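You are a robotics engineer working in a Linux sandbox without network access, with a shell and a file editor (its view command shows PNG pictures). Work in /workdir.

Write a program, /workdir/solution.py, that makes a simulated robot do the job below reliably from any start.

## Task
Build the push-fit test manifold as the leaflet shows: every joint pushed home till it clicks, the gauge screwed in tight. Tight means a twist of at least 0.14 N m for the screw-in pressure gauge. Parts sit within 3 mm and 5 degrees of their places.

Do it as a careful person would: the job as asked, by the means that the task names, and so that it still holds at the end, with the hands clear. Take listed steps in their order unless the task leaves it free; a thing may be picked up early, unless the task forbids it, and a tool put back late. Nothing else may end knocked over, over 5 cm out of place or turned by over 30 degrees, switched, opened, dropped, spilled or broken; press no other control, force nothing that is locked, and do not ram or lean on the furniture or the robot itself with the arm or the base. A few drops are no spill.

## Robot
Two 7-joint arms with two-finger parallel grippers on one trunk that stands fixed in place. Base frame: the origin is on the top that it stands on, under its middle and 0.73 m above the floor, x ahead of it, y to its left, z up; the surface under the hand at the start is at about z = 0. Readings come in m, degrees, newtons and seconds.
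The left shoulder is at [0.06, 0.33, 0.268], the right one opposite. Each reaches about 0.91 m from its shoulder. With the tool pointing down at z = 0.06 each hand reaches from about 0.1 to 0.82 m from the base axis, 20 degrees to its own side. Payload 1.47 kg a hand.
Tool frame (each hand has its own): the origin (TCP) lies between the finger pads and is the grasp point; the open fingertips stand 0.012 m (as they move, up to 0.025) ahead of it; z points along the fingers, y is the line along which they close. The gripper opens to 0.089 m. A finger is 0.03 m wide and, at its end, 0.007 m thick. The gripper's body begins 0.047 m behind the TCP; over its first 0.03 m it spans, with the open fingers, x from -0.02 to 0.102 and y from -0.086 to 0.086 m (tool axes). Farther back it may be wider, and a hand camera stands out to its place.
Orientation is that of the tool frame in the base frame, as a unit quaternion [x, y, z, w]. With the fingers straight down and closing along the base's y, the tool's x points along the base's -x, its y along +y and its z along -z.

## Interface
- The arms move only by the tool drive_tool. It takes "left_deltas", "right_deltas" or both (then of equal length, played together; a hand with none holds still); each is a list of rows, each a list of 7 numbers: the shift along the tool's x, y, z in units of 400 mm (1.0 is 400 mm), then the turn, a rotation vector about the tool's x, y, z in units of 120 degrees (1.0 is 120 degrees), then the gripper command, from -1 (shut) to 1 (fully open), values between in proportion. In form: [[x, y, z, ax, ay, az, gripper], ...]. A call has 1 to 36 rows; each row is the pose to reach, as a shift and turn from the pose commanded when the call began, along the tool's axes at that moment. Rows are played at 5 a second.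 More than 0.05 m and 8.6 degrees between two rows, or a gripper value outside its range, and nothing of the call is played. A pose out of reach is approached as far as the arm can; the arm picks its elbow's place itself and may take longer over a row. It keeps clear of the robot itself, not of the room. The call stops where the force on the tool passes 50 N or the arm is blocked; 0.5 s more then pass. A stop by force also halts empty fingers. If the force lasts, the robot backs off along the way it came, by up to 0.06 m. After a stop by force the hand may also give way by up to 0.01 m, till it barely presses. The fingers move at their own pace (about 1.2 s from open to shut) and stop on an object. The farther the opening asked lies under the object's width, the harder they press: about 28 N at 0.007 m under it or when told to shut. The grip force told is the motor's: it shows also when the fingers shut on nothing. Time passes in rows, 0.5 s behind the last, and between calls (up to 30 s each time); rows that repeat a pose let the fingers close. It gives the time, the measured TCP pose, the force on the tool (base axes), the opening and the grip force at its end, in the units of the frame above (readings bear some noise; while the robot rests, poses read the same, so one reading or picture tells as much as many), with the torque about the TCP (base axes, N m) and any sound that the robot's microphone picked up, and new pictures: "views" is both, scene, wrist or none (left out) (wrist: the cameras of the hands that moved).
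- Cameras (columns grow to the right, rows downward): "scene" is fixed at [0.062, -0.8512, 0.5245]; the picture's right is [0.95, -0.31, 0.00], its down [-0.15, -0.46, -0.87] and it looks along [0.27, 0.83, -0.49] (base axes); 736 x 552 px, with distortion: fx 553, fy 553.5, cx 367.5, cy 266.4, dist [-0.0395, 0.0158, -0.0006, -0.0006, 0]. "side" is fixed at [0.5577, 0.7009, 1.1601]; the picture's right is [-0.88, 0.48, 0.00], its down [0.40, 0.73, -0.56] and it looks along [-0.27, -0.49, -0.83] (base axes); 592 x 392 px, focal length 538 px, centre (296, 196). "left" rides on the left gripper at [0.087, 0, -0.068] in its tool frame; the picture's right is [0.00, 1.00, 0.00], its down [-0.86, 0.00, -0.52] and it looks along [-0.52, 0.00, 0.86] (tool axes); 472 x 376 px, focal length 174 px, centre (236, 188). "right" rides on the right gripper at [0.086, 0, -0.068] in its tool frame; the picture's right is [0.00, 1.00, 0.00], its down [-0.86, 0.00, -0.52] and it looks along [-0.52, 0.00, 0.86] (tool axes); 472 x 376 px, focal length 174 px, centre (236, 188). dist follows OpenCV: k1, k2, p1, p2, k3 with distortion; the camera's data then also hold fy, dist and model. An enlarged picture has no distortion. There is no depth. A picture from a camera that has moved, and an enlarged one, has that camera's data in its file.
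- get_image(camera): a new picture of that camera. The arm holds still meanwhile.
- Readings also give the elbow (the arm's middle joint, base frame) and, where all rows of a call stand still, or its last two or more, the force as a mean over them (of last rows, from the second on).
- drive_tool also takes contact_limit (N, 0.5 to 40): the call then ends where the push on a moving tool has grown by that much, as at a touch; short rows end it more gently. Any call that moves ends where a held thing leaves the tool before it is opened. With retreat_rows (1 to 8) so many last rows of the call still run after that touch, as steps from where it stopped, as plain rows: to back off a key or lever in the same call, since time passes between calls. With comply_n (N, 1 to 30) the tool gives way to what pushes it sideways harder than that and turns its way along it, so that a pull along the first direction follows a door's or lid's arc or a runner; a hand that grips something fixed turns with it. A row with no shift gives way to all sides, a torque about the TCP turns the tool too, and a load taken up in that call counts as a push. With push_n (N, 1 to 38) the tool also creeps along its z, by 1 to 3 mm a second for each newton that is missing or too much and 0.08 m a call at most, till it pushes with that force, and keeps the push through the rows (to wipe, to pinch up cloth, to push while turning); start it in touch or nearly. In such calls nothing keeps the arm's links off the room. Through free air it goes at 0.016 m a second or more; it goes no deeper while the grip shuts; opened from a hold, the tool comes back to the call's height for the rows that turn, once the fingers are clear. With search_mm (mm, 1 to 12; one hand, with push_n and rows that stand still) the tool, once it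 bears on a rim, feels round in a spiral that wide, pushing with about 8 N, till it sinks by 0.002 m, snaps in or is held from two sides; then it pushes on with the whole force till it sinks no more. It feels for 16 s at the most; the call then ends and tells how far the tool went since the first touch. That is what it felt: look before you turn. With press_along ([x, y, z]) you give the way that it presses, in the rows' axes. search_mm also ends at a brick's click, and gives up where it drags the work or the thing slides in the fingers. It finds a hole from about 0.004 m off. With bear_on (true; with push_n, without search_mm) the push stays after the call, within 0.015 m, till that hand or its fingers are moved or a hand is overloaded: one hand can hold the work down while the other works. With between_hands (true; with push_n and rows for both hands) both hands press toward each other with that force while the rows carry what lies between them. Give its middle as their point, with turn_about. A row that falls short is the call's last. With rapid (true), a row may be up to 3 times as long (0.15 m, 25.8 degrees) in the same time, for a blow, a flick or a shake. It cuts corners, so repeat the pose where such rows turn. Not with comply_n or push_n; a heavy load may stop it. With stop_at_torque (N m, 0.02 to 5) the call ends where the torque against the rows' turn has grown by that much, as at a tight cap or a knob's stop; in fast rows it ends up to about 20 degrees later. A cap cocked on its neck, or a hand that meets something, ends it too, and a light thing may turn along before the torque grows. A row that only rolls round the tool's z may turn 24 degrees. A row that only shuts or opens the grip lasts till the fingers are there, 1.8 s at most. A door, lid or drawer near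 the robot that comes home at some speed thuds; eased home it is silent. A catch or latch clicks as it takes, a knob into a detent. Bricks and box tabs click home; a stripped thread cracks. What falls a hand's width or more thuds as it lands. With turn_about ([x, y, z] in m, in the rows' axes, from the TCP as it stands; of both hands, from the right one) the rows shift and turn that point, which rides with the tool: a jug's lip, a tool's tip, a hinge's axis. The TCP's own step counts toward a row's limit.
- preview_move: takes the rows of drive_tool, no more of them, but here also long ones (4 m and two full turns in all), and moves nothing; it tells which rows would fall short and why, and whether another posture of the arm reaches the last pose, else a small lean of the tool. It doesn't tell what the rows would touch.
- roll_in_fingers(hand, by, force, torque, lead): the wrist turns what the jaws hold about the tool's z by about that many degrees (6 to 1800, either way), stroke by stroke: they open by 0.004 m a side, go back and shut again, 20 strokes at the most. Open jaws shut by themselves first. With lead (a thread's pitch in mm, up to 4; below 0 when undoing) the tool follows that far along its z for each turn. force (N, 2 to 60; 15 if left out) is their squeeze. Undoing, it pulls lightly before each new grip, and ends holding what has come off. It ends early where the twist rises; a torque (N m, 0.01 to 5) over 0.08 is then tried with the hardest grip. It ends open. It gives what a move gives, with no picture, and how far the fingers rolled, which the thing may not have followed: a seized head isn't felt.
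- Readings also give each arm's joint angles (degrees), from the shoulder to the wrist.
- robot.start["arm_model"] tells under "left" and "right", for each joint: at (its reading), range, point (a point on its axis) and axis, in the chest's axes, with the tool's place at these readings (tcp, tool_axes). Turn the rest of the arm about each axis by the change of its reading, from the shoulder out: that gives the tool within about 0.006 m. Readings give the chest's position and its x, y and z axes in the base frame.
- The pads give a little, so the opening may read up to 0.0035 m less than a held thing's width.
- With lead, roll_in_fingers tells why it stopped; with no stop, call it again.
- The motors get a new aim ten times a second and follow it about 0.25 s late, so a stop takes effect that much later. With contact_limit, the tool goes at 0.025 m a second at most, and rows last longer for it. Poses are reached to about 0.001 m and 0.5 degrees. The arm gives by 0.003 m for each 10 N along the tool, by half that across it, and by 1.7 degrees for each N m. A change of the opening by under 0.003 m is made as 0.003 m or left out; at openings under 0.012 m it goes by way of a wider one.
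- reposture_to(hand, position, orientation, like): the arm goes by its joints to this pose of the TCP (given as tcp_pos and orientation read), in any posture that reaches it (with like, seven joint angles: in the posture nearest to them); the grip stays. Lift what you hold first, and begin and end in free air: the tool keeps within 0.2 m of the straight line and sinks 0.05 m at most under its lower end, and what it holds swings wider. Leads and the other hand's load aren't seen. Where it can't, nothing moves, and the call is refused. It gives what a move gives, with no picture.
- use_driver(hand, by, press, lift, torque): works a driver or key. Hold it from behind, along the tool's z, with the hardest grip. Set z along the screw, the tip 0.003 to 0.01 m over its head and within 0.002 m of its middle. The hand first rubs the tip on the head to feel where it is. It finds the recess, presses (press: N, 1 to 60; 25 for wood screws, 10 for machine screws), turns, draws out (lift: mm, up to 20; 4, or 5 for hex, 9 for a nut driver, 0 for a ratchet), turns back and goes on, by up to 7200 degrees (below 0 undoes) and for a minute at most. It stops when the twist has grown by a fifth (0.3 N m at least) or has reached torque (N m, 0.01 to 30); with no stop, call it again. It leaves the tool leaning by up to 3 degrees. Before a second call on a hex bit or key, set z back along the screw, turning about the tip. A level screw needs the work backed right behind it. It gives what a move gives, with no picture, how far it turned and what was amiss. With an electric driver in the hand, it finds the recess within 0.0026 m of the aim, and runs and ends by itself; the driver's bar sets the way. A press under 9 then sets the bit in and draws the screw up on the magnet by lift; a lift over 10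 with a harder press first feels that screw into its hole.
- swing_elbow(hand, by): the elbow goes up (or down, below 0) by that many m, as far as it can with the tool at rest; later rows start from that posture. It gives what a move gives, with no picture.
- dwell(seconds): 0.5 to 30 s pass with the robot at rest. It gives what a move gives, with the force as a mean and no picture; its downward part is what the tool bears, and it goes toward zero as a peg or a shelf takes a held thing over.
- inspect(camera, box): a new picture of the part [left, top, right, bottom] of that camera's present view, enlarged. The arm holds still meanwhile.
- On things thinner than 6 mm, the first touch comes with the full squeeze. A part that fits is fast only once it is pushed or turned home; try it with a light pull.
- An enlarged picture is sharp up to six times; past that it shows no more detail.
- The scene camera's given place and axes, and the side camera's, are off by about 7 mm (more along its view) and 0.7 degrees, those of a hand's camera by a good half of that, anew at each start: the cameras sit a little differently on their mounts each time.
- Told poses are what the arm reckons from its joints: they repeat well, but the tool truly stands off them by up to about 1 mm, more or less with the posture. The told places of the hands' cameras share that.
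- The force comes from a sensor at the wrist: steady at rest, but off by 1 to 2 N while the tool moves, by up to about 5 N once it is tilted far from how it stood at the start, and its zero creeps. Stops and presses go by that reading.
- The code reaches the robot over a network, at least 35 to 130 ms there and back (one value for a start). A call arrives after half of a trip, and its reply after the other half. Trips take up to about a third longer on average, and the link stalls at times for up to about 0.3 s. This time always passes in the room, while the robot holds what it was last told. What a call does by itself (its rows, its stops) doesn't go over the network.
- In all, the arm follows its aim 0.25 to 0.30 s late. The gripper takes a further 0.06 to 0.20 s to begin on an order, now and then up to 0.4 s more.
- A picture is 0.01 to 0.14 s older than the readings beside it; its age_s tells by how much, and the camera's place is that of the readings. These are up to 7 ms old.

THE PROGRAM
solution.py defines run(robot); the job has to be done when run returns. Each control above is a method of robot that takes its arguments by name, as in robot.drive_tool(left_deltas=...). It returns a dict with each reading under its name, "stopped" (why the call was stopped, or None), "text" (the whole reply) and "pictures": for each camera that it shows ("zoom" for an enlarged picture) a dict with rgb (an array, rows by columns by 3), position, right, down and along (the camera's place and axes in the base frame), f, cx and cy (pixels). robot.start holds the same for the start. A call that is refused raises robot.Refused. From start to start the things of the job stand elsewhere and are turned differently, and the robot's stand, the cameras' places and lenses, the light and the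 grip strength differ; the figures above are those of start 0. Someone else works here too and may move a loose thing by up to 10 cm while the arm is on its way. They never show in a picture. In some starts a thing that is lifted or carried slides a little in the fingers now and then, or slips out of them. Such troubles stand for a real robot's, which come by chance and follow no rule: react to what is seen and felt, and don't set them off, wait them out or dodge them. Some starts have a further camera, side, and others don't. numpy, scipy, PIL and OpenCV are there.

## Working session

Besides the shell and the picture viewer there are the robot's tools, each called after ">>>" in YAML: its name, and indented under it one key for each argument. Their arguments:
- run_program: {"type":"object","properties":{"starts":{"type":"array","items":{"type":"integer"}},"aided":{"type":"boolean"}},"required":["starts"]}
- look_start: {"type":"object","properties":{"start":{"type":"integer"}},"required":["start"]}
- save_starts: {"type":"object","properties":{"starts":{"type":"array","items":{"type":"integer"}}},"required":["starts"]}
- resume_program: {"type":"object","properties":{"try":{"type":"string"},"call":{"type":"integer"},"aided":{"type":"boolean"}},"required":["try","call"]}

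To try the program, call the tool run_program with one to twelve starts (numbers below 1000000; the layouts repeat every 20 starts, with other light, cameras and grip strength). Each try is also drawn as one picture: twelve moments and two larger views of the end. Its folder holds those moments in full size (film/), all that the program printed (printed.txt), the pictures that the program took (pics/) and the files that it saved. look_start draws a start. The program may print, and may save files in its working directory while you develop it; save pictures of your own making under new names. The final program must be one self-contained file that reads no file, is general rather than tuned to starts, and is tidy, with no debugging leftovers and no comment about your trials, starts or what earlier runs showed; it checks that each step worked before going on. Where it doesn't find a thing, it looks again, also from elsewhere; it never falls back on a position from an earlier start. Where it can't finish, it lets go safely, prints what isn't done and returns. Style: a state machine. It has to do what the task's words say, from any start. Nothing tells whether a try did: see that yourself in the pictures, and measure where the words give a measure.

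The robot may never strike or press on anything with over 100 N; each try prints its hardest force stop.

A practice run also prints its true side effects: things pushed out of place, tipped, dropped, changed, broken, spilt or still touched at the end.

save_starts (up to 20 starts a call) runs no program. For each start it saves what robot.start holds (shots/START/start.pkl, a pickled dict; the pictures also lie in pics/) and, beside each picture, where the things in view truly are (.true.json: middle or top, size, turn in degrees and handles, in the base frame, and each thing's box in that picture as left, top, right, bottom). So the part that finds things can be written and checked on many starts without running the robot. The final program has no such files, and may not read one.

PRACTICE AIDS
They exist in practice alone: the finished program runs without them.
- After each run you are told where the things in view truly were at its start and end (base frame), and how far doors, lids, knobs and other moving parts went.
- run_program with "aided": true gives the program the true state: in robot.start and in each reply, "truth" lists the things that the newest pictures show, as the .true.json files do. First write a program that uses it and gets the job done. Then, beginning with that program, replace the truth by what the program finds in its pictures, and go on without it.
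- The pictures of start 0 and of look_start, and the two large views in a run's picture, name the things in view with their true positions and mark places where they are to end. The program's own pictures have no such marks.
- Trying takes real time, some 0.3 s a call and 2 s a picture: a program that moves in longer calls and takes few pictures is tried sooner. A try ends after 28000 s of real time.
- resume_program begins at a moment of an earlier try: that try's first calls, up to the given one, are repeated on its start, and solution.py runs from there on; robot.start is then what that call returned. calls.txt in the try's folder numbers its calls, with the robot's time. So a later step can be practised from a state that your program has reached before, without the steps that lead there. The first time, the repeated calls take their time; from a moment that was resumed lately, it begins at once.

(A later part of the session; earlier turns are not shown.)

```bash
cd /workdir; cat src/80_job.py
```

```text
# ---------------------------------------------------------------------------
# The job
# ---------------------------------------------------------------------------

THREAD_PITCH = 1.4      # mm
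TIGHT = 0.2             # N m; the task asks for 0.14 at least
HARDEST_PUSH = 37       # N
SIDEWAYS_GIVE = 0.15 * MM   # how far the arm gives for each newton across the tool
MOST_SETBACKS = 12      # for one step


class Job:
    """A state machine: each state is a method that gives the next state, or None at the end.

    survey > calibrate > [search >] next_step
    next_step > [search >] approach > grip > set_down > next_step, for a part that would get shut in
    next_step > [search >] approach > grip [> set_down > approach > grip] > carry > align > seat
              > push or screw > release > check [> press, twist or take_out > ...] > next_step
    next_step > finish, when all is mounted and the lever has been checked once more
    A setback in any state leads to recover, and too many in one step lead to give_up.
    """

    def __init__(self, robot):
        self.link, self.bench = Link(robot), Bench()
        self.hands = right, left = Hand(self.link, 'right'), Hand(self.link, 'left')
        right.other, left.other = left, right
        self.planner = Planner(self.bench, self.hands)
        self.overviews, self.setbacks, self.presses = [], 0, 0
        self.unweighed = list(STEPS)[1:]            # parts that may yet have to be moved before the building begins
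        self.rechecks = ['shut-off valve']          # what later steps may have disturbed
        self.part = self.joint = None               # the step in hand
        self.early = False                          # the part is only being moved, ahead of its turn
        self.hand = self.watcher = None             # who does it, and who looks on from the side
        self.view = None                            # the newest picture of the part where it lies
        self.staging = False                        # the part has to be set down and taken anew
        self.seen = None                            # the joint as the working hand finds it
        self.seated = self.fast = False             # the part stands in its joint; it has clicked or is tight

    def run(self):
        state = self.survey
        while state is not None:
            try:
                state = state()
            except Setback as setback:
                print(f'{state.__name__}: {setback}')
                self.setbacks += 1
                state = self.recover
            if self.setbacks > MOST_SETBACKS:
                self.setbacks, state = 0, self.give_up

    # ----- getting about -----

    def travel(self, move):
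        """Takes the hand along a clear way to the pose above the move's goal."""
        hand = move.hand
        hand.entered = None
        if hand.load is None:
            hand.set_opening(min(move.opening, hand.opening))
        for direct in (True, False, False):
            solids = self.bench.solids(hand.load) + hand.other.solids()
            way = hand.arm.route(hand.posture, move.posture, solids, hand.spheres(), self.planner.random, direct)
            if way is None:
                break
            with suppress(NoWay):
                for posture in way[:-1]:
                    hand.reposture(posture, hand.arm.tcp(posture))
                hand.reposture(move.posture, move.above)
                hand.opening = move.opening if hand.load is None else hand.opening
                hand.entered = move
                return hand.move(move.above)
        raise NoWay(f'no clear way for the {hand.side} arm')

    def take_first(self, moves):
        """Travels the first of the moves that has a clear way, after the other hand has made room."""
        for move in itertools.islice((move for move in moves if not move.is_like(self.planner.barred)), 4):
            with suppress(NoWay):
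                self.make_room(move.hand)
                self.travel(move)
                return move
            self.planner.barred.append(move)
        raise NoWay('no way to get a hand there')

    def rest(self, hand):
        if hand.load is None and hand.rest is not None and np.abs(hand.posture - hand.rest).max() > 0.15:
            pose = hand.arm.tcp(hand.rest)
            self.travel(Move(hand, pose, pose, hand.rest, 0, hand.opening))

    def make_room(self, hand):
        """Sends the other hand to its rest; where this one bars its way, this one goes first."""
        try:
            self.rest(hand.other)
        except NoWay:
            self.rest(hand)
            self.rest(hand.other)

    def aim_at(self, hands, target, distance, azimuths, slants):
        """Brings the camera of one of the hands near the target. Gives that hand."""
        return self.take_first(cheapest_first(
            move for hand in hands for move in self.planner.viewpoints(hand, target, distance, azimuths, slants))).hand

    # ----- states: finding things -----

    def survey(self):
        """Looks over the bench from above with both hands and finds the table and what stands fixed on it."""
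        for hand in sorted(self.hands, key=lambda hand: abs(hand.pose[1, 3])):
            self.travel(self.planner.perch(hand, 0.29 + 0.01 * (self.setbacks % 4), (0.29, 0.33, 0.25)))
        self.overviews = [hand.overview() for hand in self.hands]
        self.bench.find_table(self.overviews)
        for name in self.bench.fixtures:
            if not self.bench.find_fixture(name, self.overviews):
                raise Setback(f'the {name} was not found')
        self.bench.surveyed = True
        for hand in self.hands:
            hand.rest = self.planner.perch(hand, 0.22, (0.52, 0.48, 0.44, 0.40)).posture
        return self.calibrate

    def calibrate(self):
        """Learns how each hand's camera sits on its mount, and where the manifold is, from views of it."""
        manifold, pairs = self.bench.fixtures['manifold'], []
        tees = carry(manifold.pose, np.array([(x, y, z) for y in TEES.values() for x, z in ((0, TEE_TOP), (-31, 20))]) * MM)
        for hand, overview in zip(self.hands, self.overviews):
            outward, views = np.sign(hand.arm.shoulder[1]), [overview]
            for azimuth in (190, 280, 10):
                azimuths = outward * (azimuth + np.array([0, -15, 15, -30, 30]))
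                views.append(self.aim_at([hand], tees.mean(0), 0.27, azimuths, (19, 2, 39)).look(tees, 0.02))
            pairs += [(view, manifold) for view in views]
        for widths in ((6, 3, 1.5), (1, 0.6)):
            fit(pairs, [Unknown(hand.lens, 'correction', 4, 0.5) for hand in self.hands]
                + [Unknown(manifold, 'pose', (6, 6, 0), (0, 0, 1), manifold.pose)], [], widths)
        for name in ('board', 'rack', 'leaflet'):
            body = self.bench.fixtures[name]
            fit([(view, body) for view in self.overviews], [Unknown(body, 'pose', (8, 8, 0), (0, 0, 2), body.pose)],
                self.bench.known(), (5, 2.5, 1.2))
        for part in self.bench.missing():
            self.bench.find_part(part, self.overviews)
        return self.search

    def next_step(self):
        bench, self.setbacks, self.presses = self.bench, 0, 0
        self.planner.barred.clear()
        self.planner.awkward.clear()
        self.early = False
        while self.unweighed and not self.early:
            self.part = bench.parts[self.unweighed.pop(0)]
            self.early = self.part.pose is not None and self.planner.gets_shut_in(self.part)
        if not self.early:
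            to_do = [name for name in STEPS if name not in bench.mounted]
            if not to_do + self.rechecks:
                return self.finish
            self.part = bench.parts[to_do[0] if to_do else self.rechecks.pop()]
        self.joint = bench.joint(self.part)
        self.seated = self.fast = self.part.name in bench.mounted
        return self.check if self.seated else self.search

    def search(self):
        """Looks for missing parts from close by: where they were, at the rack, then all over the table."""
        bench = self.bench
        places = [(place, (19, 2, 39)) for name, place in bench.last_seen.items() if bench.parts[name].pose is None]
        if any(map(is_pipe, bench.missing())):
            places.append((bench.fixtures['rack'].point(0.05), (44, 30)))
        grid = [np.array([x, y, 0]) for x in (0.08, 0.26, 0.44) for y in (-0.16, 0.16, -0.36, 0.36, 0, -0.55, 0.55)]
        grid.sort(key=lambda place: np.linalg.norm(place - places[0][0]) if places else 0)
        places += [(place, (19, 2, 39)) for place in grid if bench.on_table(place)]
        for turned, (place, slants) in itertools.product((0, 150), places):
            if not bench.missing() or turned and self.part not in bench.missing():
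                break
            with suppress(NoWay):
                self.search_at(place, turned + np.arange(180, 540, 30), slants)
        if self.part in bench.missing():
            self.setbacks += 4
            raise Setback(f'the {self.part.name} was not found')
        return self.next_step if self.part is None else self.approach

    def search_at(self, place, azimuths, slants):
        """Looks round the place, and at whatever may be a missing part there also from another side."""
        hand, leads = self.aim_at(self.hands, place, 0.3, azimuths, slants), []
        view = hand.look(place, 0.14)
        for part in self.bench.missing():
            for score, pose, _ in ranked(self.bench.sightings(part, view, True))[:2]:
                if score > FAINT:
                    middle = carry(pose, part.length / 2 * UP)
                    leads.append((score, part, middle, hand.look(middle, part.length / 2 + 0.035)))
        for _, part, middle, first in ranked(leads):
            if part.pose is None:
                azimuths = bearing(first.pose[:3, 3] - middle) + np.array([120, -120, 150, -150, 90, -90, 180, 60, -60])
                second = self.aim_at(self.hands, middle, 0.23, azimuths, (38, 28, 50)).look(middle, part.length / 2 + 0.045)
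                self.bench.pin_down(part, [first, second], middle)

    # ----- states: taking a part -----

    def approach(self):
        """Brings a hand over the part and makes sure, from close by, how the part lies."""
        part = self.part
        for _ in range(8):
            move = self.planner.best_pick(part, to_mount=not self.early)
            if move is None:
                self.planner.barred.clear()
                self.setbacks += 2
                self.bench.lose(part)
                raise NoWay(f'no way to take the {part.name}')
            with suppress(NoWay):
                self.hand, self.staging, planned = self.take_first([move]).hand, move.staging, part.pose
                self.examine()
                distance, degrees = move.follow(part, planned)
                if distance < 0.002 and degrees < 4:
                    return self.grip
                self.hand.entered = None
        raise Setback(f'the {part.name} could not be approached')

    def leniency(self):
        """A part that keeps being found again where it was is hard to make out from here; less is asked of its looks."""
        return 0.05 * max(0, self.setbacks - 2)

    def examine(self):
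        part = self.part
        self.view = self.hand.look(part.middle(), part.length / 2 + 0.03)
        if not self.bench.confirm(part, self.view, self.leniency()):
            raise Setback(f'the {part.name} is no longer where it was')

    def grip(self):
        """Goes down to the part, with a last look on the way, grips it and lifts it."""
        hand, part = self.hand, self.part
        move, planned = hand.entered, part.pose
        hand.go(way_out(move.goal, RISE), stride=0.02, rest=1)
        view = hand.look(part.middle(), part.length / 2 + 0.01)
        rating = self.bench.settle(part, view, self.view) + self.bench.resemblance(part, view)
        if rating < -0.15 - 3 * self.leniency() or np.linalg.norm((part.pose - planned)[:3, 3]) > 0.004:
            part.pose = planned
            raise Setback(f'the {part.name} has moved')
        move.follow(part, planned)
        self.close_in()
        if not hand.back_out():
            raise Setback('the lift was stopped')
        self.check_load()
        return self.set_down if self.staging else self.carry

    def close_in(self):
        hand, move = self.hand, self.hand.entered
        hand.go(lifted(move.goal, 0.028))
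        if not hand.move(move.goal, stride=0.003, contact_limit=6):
            if np.linalg.norm((hand.pose - move.goal)[:3, 3]) > 0.003:
                self.planner.barred.append(move)
                raise Setback(f'the fingers met something on their way down to the {self.part.name}')
            hand.go(lifted(hand.pose, 0.001))
        hand.take(self.part, move.grasp)

    def check_load(self):
        """Makes sure that the part is still between the fingers, and finds how it sits there.
        Says whether it sits as before."""
        self.hand.confirm_hold()
        view = self.hand.look([self.part.point(0), self.part.point(self.part.length)], 0.015)
        return self.hand.find_load([view], []) < 0.0025

    def bring(self, plan):
        """Carries the part by one of the planned moves, and plans anew if it has slid on the way."""
        for _ in range(3):
            move = self.take_first(plan())
            if self.check_load():
                break
        return move

    def set_down(self):
        """Sets the part down where it can be taken the right way."""
        self.put_on_table(lambda: self.planner.useful_stagings(self.hand))
        self.setbacks += 1
        self.examine()
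        return self.next_step if self.early else self.approach

    def put_on_table(self, plan):
        hand = self.hand
        move = self.bring(plan)
        hand.go(way_out(move.goal, RISE), stride=0.02, rest=1)
        if hand.move(lifted(move.goal, 0.006), stride=0.004, contact_limit=6):
            hand.move(lifted(move.goal, -0.005), stride=0.001, contact_limit=3)
        hand.confirm_hold()
        hand.let_go(move.opening)
        hand.back_out()

    # ----- states: mounting it -----

    def carry(self):
        """Brings the part over its joint, and the free hand's camera to the side of it."""
        hand, part = self.hand, self.part
        self.bring(lambda: self.planner.mountings(hand, part, inverse(hand.in_tool), hand.span))
        self.watcher = None
        with suppress(NoWay):
            self.watcher = self.take_first(self.planner.side_views(hand, self.joint)).hand
        return self.align

    def sight_joint(self):
        """Finds how the part sits in the fingers and where its joint is, from both in the same pictures."""
        hand, part, mouth = self.hand, self.part, self.joint.mouth
        hand.confirm_hold()
        points = [part.point(0), part.point(min(part.length, 0.05)), mouth, mouth - 0.015 * UP]
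        views = [each.look(points, part.radius + 0.008) for each in (hand, self.watcher) if each is not None]
        host = replace(self.joint.host)
        others = self.bench.known(self.joint.host) + [host]
        unknowns = [Unknown(host, 'pose', (1, 1, 0.7), 0, shift(*mouth))]
        unknowns += [Unknown(view, 'told', slack, 0.12, view.told) for view, slack in zip(views, (0.3, 1.5))]
        fit([(view, host) for view in views], unknowns, others, (2.5, 1.2, 0.6, 0.3))
        hand.find_load(views, others)
        heading = bearing(part.pose[:3, 0])
        if has_lever(part) and abs(wrapped(heading - self.joint.heading)) < 7:
            heading = self.joint.heading
        self.seen = replace(self.joint, mouth=carry(host.pose @ inverse(self.joint.host.pose), mouth), heading=heading)

    def held_at(self, height, aside=(0, 0)):
        """The tool's pose that puts the held part's end so high above the joint's mouth."""
        return shift(*aside) @ self.seen.place(height, self.seen.heading) @ inverse(self.hand.in_tool)

    def offset(self):
        """From the joint's mouth to the held part's end."""
        return self.part.pose[:3, 3] - self.seen.mouth

    def align(self):
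        """Lines the part up over its joint."""
        for height in (0.008, 0.004, 0.004, 0.004):
            self.sight_joint()
            if self.offset()[2] < 0.01 and np.linalg.norm(self.offset()[:2]) < 0.001 and lean(self.part.pose) < 1.2:
                break
            self.hand.go(self.held_at(height), stride=0.01, rest=1)
        return self.seat

    def seat(self):
        """Lowers the part gently; where it lands on the rim, tries again a little aside."""
        hand, inside = self.hand, 0.003 if is_gauge(self.part) else 0.006
        self.link.clicks = 0
        for aside in [(0, 0)] + [(turn('z', angle) @ spot(1.5, 0))[:2, 3] for angle in range(0, 360, 60)]:
            hand.go(self.held_at(0.003, aside), stride=0.01, rest=1)
            hand.tare()
            hand.move(self.held_at(-inside - 0.003, aside), stride=0.001, contact_limit=9)
            hand.confirm_hold()
            if self.offset()[2] < -inside:
                return self.screw if is_gauge(self.part) else self.push
        raise Setback(f'the {self.part.name} does not go in')

    def bear_down(self, lowest):
        """Pushes straight down, harder step by step, till the joint clicks or the tool is down at the lowest height."""
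        hand = self.hand
        for _ in range(16):
            if self.link.clicks or hand.force[2] > HARDEST_PUSH or hand.pose[2, 3] < lowest:
                break
            hand.move(shift(*SIDEWAYS_GIVE * hand.force[:2], -0.002) @ hand.aim)
        self.fast = self.link.clicks > 0
        hand.move(hand.pose, stride=0.005)

    def push(self):
        """Pushes the part home as far as the grip allows: it may slide between the pads first."""
        hand, home = self.hand, self.held_at(-self.joint.depth)[2, 3]
        hand.move(lifted(hand.aim, home - hand.aim[2, 3]), stride=0.002, contact_limit=15)
        self.bear_down(home - 0.0035)
        if not self.fast and not all(map(self.is_held_sideways, (-1, 1))):
            raise Setback(f'the {self.part.name} has missed its joint')
        return self.release

    def is_held_sideways(self, side):
        hand, middle = self.hand, self.hand.aim
        free = hand.move(middle @ shift(y=0.004 * side), stride=0.001, contact_limit=5)
        hand.move(middle)
        return not free

    def screw(self):
        """Rolls the gauge in between the fingers till the twist has risen to the torque asked for."""
        hand = self.hand
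        with suppress(NoWay):
            self.rest(hand.other)
        self.leave_in_joint()
        for _ in range(5):
            stopped = hand.roll(by=1800, lead=THREAD_PITCH, torque=TIGHT, force=25)
            if stopped:
                self.fast = 'torque asked' in stopped
                break
        return self.release

    def leave_in_joint(self):
        part, self.seated = self.part, True
        part.pose = self.joint.place(-self.joint.depth, bearing(part.pose[:3, 0]))
        part.sunk = self.joint.depth * (is_pipe(part) or is_gauge(part))
        self.hand.let_go()

    def release(self):
        hand = self.hand
        move, hand.entered = hand.entered, None
        self.leave_in_joint()
        hand.set_opening(move.opening)
        hand.go(hand.aim @ shift(z=-DRAW_BACK), stride=0.015)
        return self.check

    def check(self):
        """Sees to what the part in its joint still lacks. A click tells that a push fit is home;
        the gauge's height, the lever's heading and a part that has not clicked are looked at."""
        part = self.part
        if not self.fast or is_gauge(part) or has_lever(part):
            proud = self.view_mounted()
            if proud is None and not self.fast:
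                self.seated = False
                self.bench.lose(part)
                raise Setback(f'the {part.name} is not in its joint')
            if is_gauge(part) and self.fast and (proud or 0) > 0.0028 and part.name not in self.bench.mounted:
                return self.take_out
        if not self.fast:
            return self.twist if is_gauge(part) else self.press if self.presses < 2 else self.take_out
        if has_lever(part) and abs(self.lever_error()) > 2:
            return self.twist
        self.bench.mounted.add(part.name)
        return self.next_step

    def lever_error(self):
        return wrapped(self.joint.heading - bearing(self.part.pose[:3, 0]))

    def view_mounted(self):
        """How far the part stands proud of its place, or None if it is not seen there. Notes its heading."""
        part, joint, host = self.part, self.joint, self.joint.host
        headings, ends = range(0, 360, 10 if has_lever(part) else 360), np.array([joint.mouth, part.point(part.length)])
        for first in bearing(part.pose[:3, 0]) * has_lever(part) + np.array([0, 90, -90]):
            azimuths = first + np.array([0, -30, 30, -60, 60, -90, 90, -135, 135])
            view = self.aim_at(self.hands, ends.mean(0), 0.22, azimuths, (55, 68, 40)).look(ends, 0.03)
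            guesses = [joint.place(height * MM - joint.depth, heading) for height in (0, 4, 8, 12) for heading in headings]
            found, base = replace(part, front=2), replace(host)
            _, found.pose = best(match(view, found, guesses, self.bench.known(part), 0.002, 0.0007))
            support = fit([(view, found), (view, base)], [Unknown(found, 'pose', (1, 1, 3), (1, 1, 6), found.pose),
                                                          Unknown(view, 'told', 1.0, 0.12, view.told)],
                          self.bench.known(part, host) + [base, found], (2.5, 1.2, 0.6, 0.3))[0]
            if support > 0.4:
                part.pose = joint.place(-joint.depth, bearing(found.pose[:3, 0]))
                return (found.pose - part.pose)[2, 3]
        return None

    def press(self):
        """Presses on the part's top with shut fingers till the joint clicks."""
        move = self.take_first(self.planner.pressings(self.part))
        hand = self.hand = move.hand
        self.link.clicks, self.presses = 0, self.presses + 1
        hand.go(lifted(move.goal, 0.02), stride=0.015, rest=1)
        hand.tare()
        if hand.move(lifted(move.goal, -0.005), stride=0.002, contact_limit=5):
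            raise Setback(f'the fingers did not meet the {self.part.name}')
        self.bear_down(move.goal[2, 3] - 0.004)
        hand.back_out()
        if not self.fast:
            self.planner.barred.append(move)
            raise Setback(f'the {self.part.name} did not click')
        return self.check

    def regrip(self, angle):
        """Takes the part anew where it stands, with room to turn it by the angle or by a share of it, which it gives."""
        for share in (1, 0.5, 0.25):
            moves = self.planner.turning_picks(self.part, share * angle)
            if moves:
                break
        self.hand = self.take_first(moves).hand
        self.hand.go(way_out(self.hand.entered.goal, RISE), stride=0.02)
        self.close_in()
        return share * angle

    def take_out(self):
        """Takes out a part that will not go home, to mount it afresh. The yellow pipe then was the wrong way up."""
        self.regrip(0)
        hand, part = self.hand, self.part
        self.setbacks += 1
        if is_gauge(part):
            hand.roll(by=-1800, lead=-THREAD_PITCH, force=40)
            hand.set_opening(0)
        self.fast = not hand.move(lifted(hand.aim, 0.008), stride=0.002, contact_limit=12)
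        if self.fast:
            self.bench.mounted.add(part.name)
            return self.release
        self.seated, self.presses = False, 0
        if part.name == 'yellow pipe':
            hand.in_tool = inverse(hand.pose) @ part.reversed()
        hand.back_out()
        self.check_load()
        return self.set_down

    def twist(self):
        """Swivels the valve till its lever faces the dots, or goes on screwing the gauge in."""
        angle = self.regrip(self.lever_error() * has_lever(self.part))
        hand, part, move = self.hand, self.part, self.hand.entered
        self.setbacks += 1
        if is_gauge(part):
            return self.screw
        axis, start = shift(*part.pose[:3, 3]), hand.aim
        arc = [axis @ turn('z', step) @ inverse(axis) @ start for step in np.linspace(0, angle, 3 + int(abs(angle) / 5))]
        hand.play(arc[1:] + arc[-1:])
        move.goal, move.above = hand.aim, way_out(hand.aim, LIFT)
        self.leave_in_joint()
        hand.set_opening(move.opening)
        hand.back_out()
        return self.check

    # ----- states: when things go wrong, and the end -----

    def get_clear(self):
        """Notes a part that has fallen, and takes the hands out of whatever they are in."""
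        for hand in self.hands:
            fallen = hand.load is not None and not hand.holds()
            if hand.load is not None and self.seated or fallen and np.linalg.norm(self.part.point(0) - self.joint.mouth) < 0.025:
                self.leave_in_joint()
            elif fallen:
                self.bench.lose(hand.load)
                hand.let_go()
            if hand.entered is not None:
                if hand.load is None:
                    hand.set_opening(hand.entered.opening)
                hand.back_out()

    def recover(self):
        """Goes on from where the step has got to. A grip that keeps failing is given up for a new one."""
        self.get_clear()
        if self.part is None:
            return self.search if self.hands[0].lens.correction[:3, 3].any() else self.survey
        if self.seated:
            return self.check
        if self.hand is not None and self.hand.load is not None:
            self.check_load()
            change = self.setbacks % 3 == 2 and not self.early
            return self.set_down if self.staging != change else self.carry
        return self.search

    def give_up(self):
        """Lets go safely. A part that could not be moved early is left for its turn, and the job goes on."""
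        with suppress(Setback):
            self.get_clear()
        if self.hand is not None and self.hand.load is not None:
            self.planner.barred.clear()
            with suppress(Setback):
                self.put_on_table(lambda: self.planner.stagings(self.hand))
        return self.next_step if self.early and all(hand.load is None for hand in self.hands) else self.finish

    def finish(self):
        for hand in self.hands + self.hands[:1]:
            with suppress(Setback):
                self.rest(hand)
        undone = [name for name in STEPS if name not in self.bench.mounted]
        print('Not done: ' + ', '.join(undone) if undone else 'The manifold is built.')


def run(robot):
    Job(robot).run()
```

```bash
cd /workdir; cat src/70_planner.py
```

```text
# ---------------------------------------------------------------------------
# Planning: how to hold a part, with which hand, and from which side to mount it
# ---------------------------------------------------------------------------

LIFT = 0.10         # how long the way out from a part is
HOVER = 0.015       # the gap between a held part and its joint while they are lined up
DRAW_BACK = 0.05    # how far the fingers draw back from a mounted part
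STAGING, AWKWARD = 2.8, 4.0     # the cost of setting a part down on the way, and of a move that is hard to get to


@dataclass(eq=False)
class Grasp:
    pose: np.ndarray    # the tool in the part's frame, before any roll about the part's axis
    width: float
    pitch: float        # the tool's pitch when the part stands upright; None if it holds the part's two ends
    cost: float
    aside: float = 0.0  # how far the pads' middle stands off the axis when one pad lies on the lever


@dataclass
class Move:
    """A hand's way to a goal: by its joints to a posture above, and from there straight down."""
    hand: Hand
    goal: np.ndarray
    above: np.ndarray
    posture: np.ndarray
    cost: float
    opening: float = 0.0
    grasp: Grasp = None
    then: 'Move' = None     # for a pick: the mounting or setting down that can follow it
    staging: bool = False   # for a pick: the part has to be set down and taken anew

    def is_like(self, others):
        return any(other.hand is self.hand and np.abs(self.posture - other.posture).max() < 0.5 for other in others)

    def follow(self, part, planned):
        """Goes along with the part from its planned pose to its present one. Gives how far, in metres and degrees."""
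        change = (part.pose if has_lever(part) else rolled_like(part.pose, planned)) @ inverse(planned)
        self.goal, self.above = change @ self.goal, way_out(change @ self.goal, LIFT)
        return np.linalg.norm(carry(change, part.middle()) - part.middle()), np.linalg.norm(rotation_vector(change))


def cheapest_first(moves):
    return sorted(moves, key=lambda move: move.cost)


def grasps_of(part):
    """Ways to lay the pads on the part. The bite is how far a pad reaches past the part's axis."""
    grasps, steps = [], np.arange(-50, 50, 0.5)
    for (first, last, radius, aside), pitch in itertools.product(part.grips, range(-180, 180, 15)):
        tip, upright = fingertip(2 * radius * MM) / MM, tool_pose((0, 0, 0), 0, pitch)
        axis, side = upright[2, :3], upright[0, :3] * (1 if upright[0, 2] >= 0 else -1)
        farthest = max(np.dot(side, (x, 0, z)) for x in (-15, 15) for z in (tip, tip - 37))
        for bite in sorted({min(15, part.radius / MM - 1.8), min(15, max(5.7, part.radius / MM - 5)), 15, 20}):
            line = side * (farthest - bite) + np.outer(steps, axis)
            chord = line[(np.abs(line[:, 0]) <= 15) & (line[:, 2] <= tip) & (line[:, 2] >= tip - 37)]
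            half = len(chord) / 4
            for height in np.arange(first - 10, last + 14.1, max(2.0, (last - first) / 15)) if half else ():
                low, high = max(height - half, first), min(height + half, last)
                if high - low >= 9:
                    origin = chord.mean(0) - height * axis
                    cost = 0.4 * (1 - min(high - low, 20) / 20) + 0.006 * (low + high) / 2 + 0.015 * abs(bite - 15)
                    cost += 0.003 * abs(height - (low + high) / 2)
                    grasps.append(Grasp(upright @ shift(*-origin * MM), 2 * radius * MM, pitch, cost, aside * MM))
    if part.length < 0.076 and not is_gauge(part):
        for bite in (part.radius - 0.002, part.radius / 2, 0.002):
            across = shift(z=part.length / 2) @ turn('y', -90) @ turn('z', 90)
            grasps.append(Grasp(across @ shift(z=bite - fingertip(part.length)), part.length, None, 1.0 - 10 * bite))
    return grasps


def downward(tools):
    """Which tool poses suit work on the table: fingers well down, and closing nearly level."""
    return (tools[..., 2, 2] < -0.55) & (np.abs(tools[..., 2, 1]) < 0.38)


def rolls_of(pose):
    """Rolls about a part's axis; for a lying part, one of them turns its x straight up."""
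    first = bearing(pose[2, :2]) if abs(pose[2, 2]) < 0.9 else -bearing(pose[:2, 0]) * np.sign(pose[2, 2])
    return np.array([turn('z', first + roll) for roll in range(0, 360, 15)])


def nearby(solids, place, distance):
    return [solid for solid in solids if gap([solid], place[None], 0.0, distance) < distance]


def eye_point(target, azimuth, slant, distance):
    return target + distance * (turn('z', azimuth) @ turn('y', slant))[:3, 2]


def in_sight(solids, eyes, points, beyond, margin):
    """For each eye, whether its line to the point is clear, from so far beyond the point on."""
    lengths = np.linalg.norm(eyes - points, axis=1)
    steps = np.geomspace(beyond + 0.02, lengths + 0.02, 40).T - 0.02
    return gap(solids, np.reshape(points, (-1, 1, 3)) + steps[..., None] * unit(eyes - points)[:, None], margin, 0.005) > 0


class Planner:
    def __init__(self, bench, hands):
        self.bench, self.hands = bench, hands
        self.grasps = {name: grasps_of(part) for name, part in bench.parts.items()}
        self.barred, self.awkward = [], []      # moves that have failed, and those with no easy way to them
        self.random = np.random.default_rng(1)

    def obstacles(self, hand, *without):
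        """The other arm counts where it rests, or, if it holds a part, with room to mount it and draw back."""
        other = hand.other
        solids = self.bench.solids(*without)
        if other.load is None:
            return solids + other.solids(other.rest)
        seated = lifted(other.pose, -HOVER - 0.025)
        postures, _ = other.arm.solve(np.array([seated, seated @ shift(z=-DRAW_BACK)]), np.array([other.posture] * 2))
        return solids + [solid for posture in (other.posture, *postures) for solid in other.solids(posture)]

    def reach(self, hand, goals, costs, lift, opening, load=None, without=(), margin=0.0, draw_back=0.0):
        """The feasible moves to the goals, cheapest first. The load's spheres count only above the goal."""
        if not len(goals):
            return []
        arm, solids, gripper = hand.arm, self.obstacles(hand, *without), gripper_spheres(opening)
        postures, index = arm.postures_for(goals)
        stations = [(goals, gripper)] + [(goals @ shift(z=-draw_back), gripper)] * (draw_back > 0)
        loaded = gripper if load is None else np.vstack([gripper, load])
        stations += [(way_out(goals, height), loaded) for height in (RISE, (RISE + lift) / 2, lift) if RISE <= height <= lift]
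        stations += [(way_out(goals, lift), loaded)] * (0 < lift < RISE)
        strain, room = np.zeros(len(index)), np.ones(len(index))
        for poses, spheres in stations:
            if not len(index):
                return []
            before, (postures, arrived) = postures, arm.solve(poses[index], postures, 4)
            clearance = arm.clearance(postures, solids, spheres)
            keep = arrived & arm.comfortable(postures) & (clearance > margin) & (np.abs(postures - before).max(1) < 0.45)
            strain, room = np.maximum(strain, arm.strain(postures))[keep], np.minimum(room, clearance)[keep]
            postures, index, clearance = postures[keep], index[keep], clearance[keep]
        total = np.asarray(costs)[index] + strain + 15 * np.maximum(0, 0.02 - clearance)
        total += 0.06 * np.abs(postures - hand.posture).max(1) + 30 * np.maximum(0, 0.008 - room) * (load is not None)
        moves = [Move(hand, goals[k], way_out(goals[k], lift), posture, cost, opening, k)
                 for k, posture, cost in zip(index, postures, total)]
        for move in moves:
            move.cost += AWKWARD * move.is_like(self.awkward)
        return cheapest_first(move for move in moves if not move.is_like(self.barred))

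    def is_easy(self, pick, part):
        """Whether ways to the pick and on from it are found without much trying. Notes a move that has none."""
        hand, held = pick.hand, load_spheres(part, inverse(pick.goal) @ part.pose)
        for start, move, spheres, without in (
                (hand.rest, pick, gripper_spheres(pick.opening), ()),
                (pick.posture, pick.then, np.vstack([gripper_spheres(pick.grasp.width), held]), (part,))):
            finder = Wayfinder(hand.arm, np.array([start, move.posture]), self.obstacles(hand, *without), spheres, 0.02)
            if not move.is_like(self.awkward) and finder.find(self.random, 50, True) is None:
                self.awkward.append(move)
                return False
        return True

    def perch(self, hand, x, ys):
        """A move to high above the table on the hand's own side, at the first of the distances ys that will do."""
        outward = np.sign(hand.arm.shoulder[1])
        goals = np.array([tool_pose((x, outward * y, height), outward * yaw, 14)
                          for y in ys for height in (0.43, 0.47) for yaw in (15, 30, 45)])
        moves = self.reach(hand, goals, 0.1 * np.arange(len(goals)), 0, FULL_OPENING, margin=0.01)
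        if not moves:
            raise NoWay(f'no place for the {hand.side} hand to wait')
        return moves[0]

    def mountings(self, hand, part, in_part, width):
        """Moves that bring a part, held by the tool pose in_part, over its joint and down into it."""
        joint, opening, turns = self.bench.joint(part), min(width + 0.012, FULL_OPENING), np.arange(-180, 180, 15)
        tools = np.array([joint.place(-joint.depth, joint.heading + angle) @ in_part for angle in turns])
        solids, free = nearby(self.bench.solids(part), joint.mouth, 0.35), np.ones(len(tools), bool)
        for gripper in (gripper_spheres(width), gripper_spheres(opening)):
            free &= gap(solids, place_spheres(tools, gripper), gripper[:, 3]) > 0.002
        costs = has_lever(part) * (0.5 * (turns != 0) + np.abs(turns) / 200)
        return self.reach(hand, tools[free], costs[free], joint.depth + HOVER, opening,
                          load_spheres(part, inverse(in_part)), (part,), 0.001, DRAW_BACK)

    def pressings(self, part):
        """Moves that bring shut fingers down on the top of a part that stands in its joint."""
        goals = np.array([tool_pose(part.point(part.length + fingertip(0)), yaw) for yaw in range(0, 360, 15)])
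        moves = [move for hand in self.hands
                 for move in self.reach(hand, goals, np.zeros(len(goals)), 0.06, 0.0, without=(part,), margin=0.004)]
        return cheapest_first(moves)

    def turning_picks(self, part, angle):
        """Moves that take a mounted part and leave room to turn it about its axis by the angle."""
        grasps = [grasp for grasp in self.grasps[part.name] if grasp.pitch is not None and not grasp.aside
                  and abs(grasp.pitch) <= (45 if has_lever(part) else 0)]
        moves = []
        for move in self.picks(part, part.pose, grasps, lambda grasp, _: abs(grasp.pitch) / 100)[:150]:
            arm, in_part, postures = move.hand.arm, inverse(part.pose) @ move.goal, move.posture[None]
            arc = [part.pose @ turn('z', step) @ in_part for step in np.linspace(0, angle, 2 + int(abs(angle) / 8))]
            solids, gripper = self.obstacles(move.hand, part), gripper_spheres(move.opening)
            for pose in [way_out(move.goal, RISE)] + arc + [way_out(arc[-1], height) for height in (RISE, LIFT)]:
                postures, arrived = arm.solve(pose[None], postures, 5)
                if not (arrived[0] and arm.comfortable(postures)[0] and arm.clearance(postures, solids, gripper)[0] > 0.004):
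                    break
            else:
                moves.append(move)
            if len(moves) == 3:
                break
        return moves

    def clear_grasps(self, part, pose, grasps):
        """For a part at the pose: (cost, grasp, tool pose, opening) of the best grasp for each tool direction."""
        rolls = rolls_of(pose)
        asides = np.array([grasp.aside for grasp in grasps])[:, None]
        tools = pose @ rolls[None] @ np.array([grasp.pose for grasp in grasps])[:, None]
        tools[..., :3, 3] += asides[..., None] * pose[:3, 0]
        which, roll = np.nonzero(downward(tools) & ((asides == 0) | (np.abs(tools[..., :3, 1] @ pose[:3, 0]) > 0.88)))
        tools, middle = tools[which, roll], carry(pose, [0, 0, part.length / 2])
        widths = np.array([grasp.width for grasp in grasps])[which]
        own = [solid.moved(pose) for solid in part.solids]
        columns = [solid for hand in self.hands for solid in hand.arm.berth]
        table, *others = self.bench.solids(part) + columns
        others = nearby(others, middle, 0.3)
        costs, openings = np.full(len(tools), np.inf), np.zeros(len(tools))
        for width in np.unique(widths):
            closed = gripper_spheres(width + 0.002)
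            alive = np.flatnonzero(widths == width)
            centres = place_spheres(tools[alive], closed)
            alive = alive[(gap(own, centres, closed[:, 3]) > 0) & (gap([table], centres, closed[:, 3]) > 0.001)]
            centres = place_spheres(tools[alive], closed)
            alive = alive[gap(others, centres, closed[:, 3]) > 0.0005]
            for spare, penalty in ((0.010, 0.0), (0.006, 0.15), (0.0035, 0.4), (0.002, 0.9)):
                opening = min(width + 2 * spare, FULL_OPENING)
                gripper = gripper_spheres(opening)
                clearance = np.minimum.reduce([gap(others + own, place_spheres(lifted(tools[alive], height), gripper),
                                                   gripper[:, 3]) + 0.1 * height for height in (0, 0.012, 0.03)])
                cost = np.where(clearance > 0.0008, penalty + np.maximum(0, 0.004 - clearance) * 150, np.inf)
                better = cost < costs[alive]
                costs[alive[better]], openings[alive[better]] = cost[better], opening
                alive = alive[costs[alive] > 0.15]
        costs += np.array([grasp.cost for grasp in grasps])[which] + 2.0 * np.abs(tools[:, 2, 1])
        best = {}
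        for k in np.argsort(costs)[:np.isfinite(costs).sum()]:
            grasp = grasps[which[k]]
            best.setdefault((grasp.pitch, grasp.aside, roll[k]), (costs[k], grasp, tools[k], openings[k]))
        return list(best.values())

    def picks(self, part, pose, grasps, extra_cost):
        """Moves that take the part at the pose by one of the grasps, cheapest first."""
        choices = self.clear_grasps(part, pose, grasps) if grasps else []
        moves = []
        for hand, opening in itertools.product(self.hands, {choice[3] for choice in choices}):
            some = [choice for choice in choices if choice[3] == opening]
            costs = [cost + extra_cost(grasp, tool) for cost, grasp, tool, _ in some]
            for move in self.reach(hand, np.array([choice[2] for choice in some]), costs, LIFT, opening, without=(part,)):
                move.grasp = some[move.grasp][1]
                move.cost -= 0.35 * hand.is_near(move)
                moves.append(move)
        return cheapest_first(moves)

    def direct_pick(self, part, pose):
        """The best way to take the part at the pose so that the same hand can mount it, or None."""
        joint, limit = self.bench.joint(part), 0 if is_gauge(part) else 90
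        headings = joint.heading + np.arange(0, 360, 45)
        grasps = [grasp for grasp in self.grasps[part.name] if grasp.pitch is not None and abs(grasp.pitch) <= limit]
        tools = np.array([[joint.place(-joint.depth, heading) @ grasp.pose for heading in headings] for grasp in grasps])
        solids, roomy = nearby(self.bench.solids(part), joint.mouth, 0.12), np.zeros(len(grasps), bool)
        for width in {grasp.width for grasp in grasps}:
            some, closed = np.array([grasp.width == width for grasp in grasps]), gripper_spheres(width)
            roomy[some] = (gap(solids, place_spheres(tools[some], closed), closed[:, 3]) > 0.004).any(1)
        standing = abs(pose[2, 2]) > 0.7

        def tilt_cost(grasp, _):
            return abs(grasp.pitch) / 40 if standing else min(abs(grasp.pitch + 50) / 120, 0.4)

        picks, mountings = [], {}
        for move in self.picks(part, pose, list(itertools.compress(grasps, roomy)), tilt_cost):
            if any(pick.cost < move.cost for pick in picks) or len(mountings) > 24:
                break
            in_part = inverse(pose) @ move.goal if has_lever(part) else move.grasp.pose
            key = move.hand, in_part.round(3).tobytes()
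            if key not in mountings:
                mountings[key] = self.mountings(move.hand, part, in_part, move.grasp.width)[:1]
            picks += [replace(move, cost=move.cost + then.cost, then=then) for then in mountings[key]]
        return min(picks, key=lambda pick: pick.cost, default=None)

    def staging_spots(self, part):
        """Free places on the table, the roomiest first."""
        solids = self.bench.solids(part)[1:] + [solid for hand in self.hands for solid in hand.arm.column]
        places = np.array([(x, y, 0.003) for x in np.arange(0.12, 0.6, 0.02) for y in np.arange(-0.56, 0.57, 0.02)])
        places = places[[self.bench.on_table(place, 0.1) for place in places]]
        room = gap(solids, places[:, None], 0.0, 0.11)
        reach = np.min([np.abs(np.linalg.norm((places - hand.arm.shoulder)[:, :2], axis=1) - 0.4)
                        for hand in self.hands], axis=0)
        spots = []
        for k in np.argsort(0.15 * reach - room):
            if room[k] > 0.05 and all(np.linalg.norm(places[k] - other) > 0.15 for other in spots):
                spots.append(places[k])
        return spots[:5]

    def placings(self, hand, part, in_part, width, spots):
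        """Moves that set a part, held by the tool pose in_part, down at one of the spots."""
        stances = [stance for place in spots for stance in self.bench.staged_stances(part, place)]
        levered, opening = has_lever(part), min(width + 0.016, FULL_OPENING)
        poses = np.reshape([stance @ roll for stance in stances for roll in rolls_of(stance)], (-1, 4, 4))
        tools, gripper = poses @ in_part, gripper_spheres(opening)
        keep = downward(tools) & (np.abs(tools[:, 2, 1]) < 0.13) & ((poses[:, 2, 0] > -0.3) | (not levered))
        poses, tools = poses[keep], tools[keep]
        keep = gap(self.bench.solids(part), place_spheres(tools, gripper), gripper[:, 3]) > -0.001
        poses, tools = poses[keep], tools[keep]
        costs = 1 + tools[:, 2, 2] + levered * np.abs(poses[:, 2, 0]) + 0.5 * (poses[:, 2, 2] < 0.7)
        return self.reach(hand, tools, costs, LIFT, opening, load_spheres(part, inverse(in_part)), (part,), -0.001)

    def stagings(self, hand):
        return self.placings(hand, hand.load, inverse(hand.in_tool), hand.span, self.staging_spots(hand.load))

    def useful_stagings(self, hand):
        """Moves that set the held part down so that some hand can take and mount it at its turn, the best first."""
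        tried, useful, moves = [], [], self.stagings(hand)
        for move in moves:
            pose = move.goal @ hand.in_tool
            if any(np.linalg.norm(pose[:3, 3] - other[:3, 3]) < 0.07 and pose[:3, 2] @ other[:3, 2] > 0.8 for other in tried):
                continue
            tried.append(pose)
            with self.bench.at_turn_of(hand.load):
                follow_up = self.direct_pick(hand.load, pose)
            if follow_up is not None:
                useful.append(replace(move, cost=move.cost + follow_up.cost - 0.35 * hand.is_near(move)))
            if sum(each.cost < AWKWARD for each in useful) > 2 or len(tried) > 14:
                break
        return cheapest_first(useful) or moves

    def staging_pick(self, part):
        """The best way to take a part that has to be set down and taken anew, or None."""
        spots, tried = self.staging_spots(part), set()
        for move in self.picks(part, part.pose, self.grasps[part.name], lambda _, tool: 1 + tool[2, 2]):
            if (move.hand, move.grasp) not in tried and len(tried) < 20:
                tried.add((move.hand, move.grasp))
                for then in self.placings(move.hand, part, inverse(part.pose) @ move.goal, move.grasp.width, spots):
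                    return replace(move, cost=move.cost + STAGING, then=then, staging=True)
        return None

    def best_pick(self, part, to_mount=True):
        """The best way to take the part, to mount it or to set it down elsewhere, or None."""
        for _ in range(6):
            picks = [self.direct_pick(part, part.pose)] if to_mount else [None]
            if picks[0] is None or picks[0].cost > STAGING + 0.3:
                picks.append(self.staging_pick(part))
            pick = min(filter(None, picks), key=lambda pick: pick.cost, default=None)
            if pick is None or self.is_easy(pick, part):
                break
        return pick

    def gets_shut_in(self, part):
        """Whether the part will be hard to take at its turn, when the parts before it stand on the manifold."""
        self.awkward.clear()
        with self.bench.at_turn_of(part):
            pick = self.best_pick(part)
        shut_in = pick is None or bool(self.awkward) or pick.cost > STAGING + 0.3
        self.awkward.clear()
        return shut_in

    def aimings(self, hand, target, eyes, costs):
        """Moves that bring the hand's camera to one of the eyes, facing the target."""
        goals, totals = [], []
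        for eye, cost in zip(eyes, costs):
            azimuth, slant = bearing(eye - target), np.degrees(np.arccos(unit(eye - target)[2]))
            for yaw, pitch, more in ((180, 19 - slant, 0), (180, 38 - slant, 0.15), (0, 15 + slant, 0.15)):
                goals.append(tool_pose(eye, azimuth + yaw, pitch) @ shift(*-CAMERA_IN_TOOL[:3, 3]))
                totals.append(cost + more)
        return self.reach(hand, np.array(goals), totals, 0, max(hand.opening, 0.04), margin=0.018)

    def viewpoints(self, hand, target, distance, azimuths, slants):
        """Moves that give a clear view of the target; the first azimuths and slants are preferred."""
        eyes = np.array([eye_point(target, azimuth, slant, distance + more)
                         for azimuth in azimuths for slant in slants for more in (0, 0.08)])
        costs = np.array([0.02 * i + 0.1 * j + more
                          for i in range(len(azimuths)) for j in range(len(slants)) for more in (0, 0.4)])
        costs += 2 * ~in_sight(self.obstacles(hand) + hand.arm.column, eyes, target, 0.05, 0.012)
        return self.aimings(hand, target, eyes, costs)

    def side_views(self, holder, joint):
        """Moves that let the free hand watch the held part and its joint from across the holder's line of sight."""
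        part, watcher = holder.load, holder.other
        grid = np.array(list(itertools.product(range(0, 360, 12), (80, 68, 56, 46), (0.24, 0.33, 0.44))))
        eyes = np.array([eye_point(joint.mouth, *row) for row in grid])
        across = unit(np.cross(UP, eyes - joint.mouth))
        fingers = [solid.moved(holder.pose) for side in (-1, 1) for solid in finger_solids(side, holder.width)]
        solids = self.bench.solids(part, joint.host)[1:] + holder.solids(spare=0)[:-3] + watcher.arm.column + fingers
        radius, seen = min(part.radius, 0.012) - 0.002, {}
        for height, side in itertools.product((-HOVER - 0.004, 0.002, 0.012, part.length - 0.003), (-1, 1)):
            points = joint.mouth + (HOVER + height) * UP + side * (radius if height > 0 else 0.007) * across
            seen.setdefault(height, []).append(in_sight(solids, eyes, points, 0.002, 0.0))
        mouth, end, nut, top = (np.mean(sides, 0) for sides in seen.values())
        crosswise = np.abs(across @ np.cross(UP, holder.pose[:3, 1]))
        worth = crosswise * mouth * (0.35 * np.sqrt(end) + 0.35 * np.sqrt(nut) + 0.3 * top)
        middle = joint.mouth + (HOVER + 0.015) * UP
        backdrops = middle + (middle - eyes) * middle[2] / (eyes - middle)[:, 2:].clip(0.01)
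        plain = in_sight(self.bench.fixtures['leaflet'].placed_solids() + holder.arm.column, backdrops, middle, 0.03, 0.0)
        plain &= [self.bench.on_table(place) for place in backdrops]    # white parts show best against the table
        costs = 3 * (1 - worth) + 1.5 * grid[:, 2] + 0.005 * (80 - grid[:, 1]) + (0.1 if is_pipe(part) else 0.45) * ~plain
        return self.aimings(watcher, joint.mouth + HOVER * UP, eyes[worth > 0.15], costs[worth > 0.15])
```

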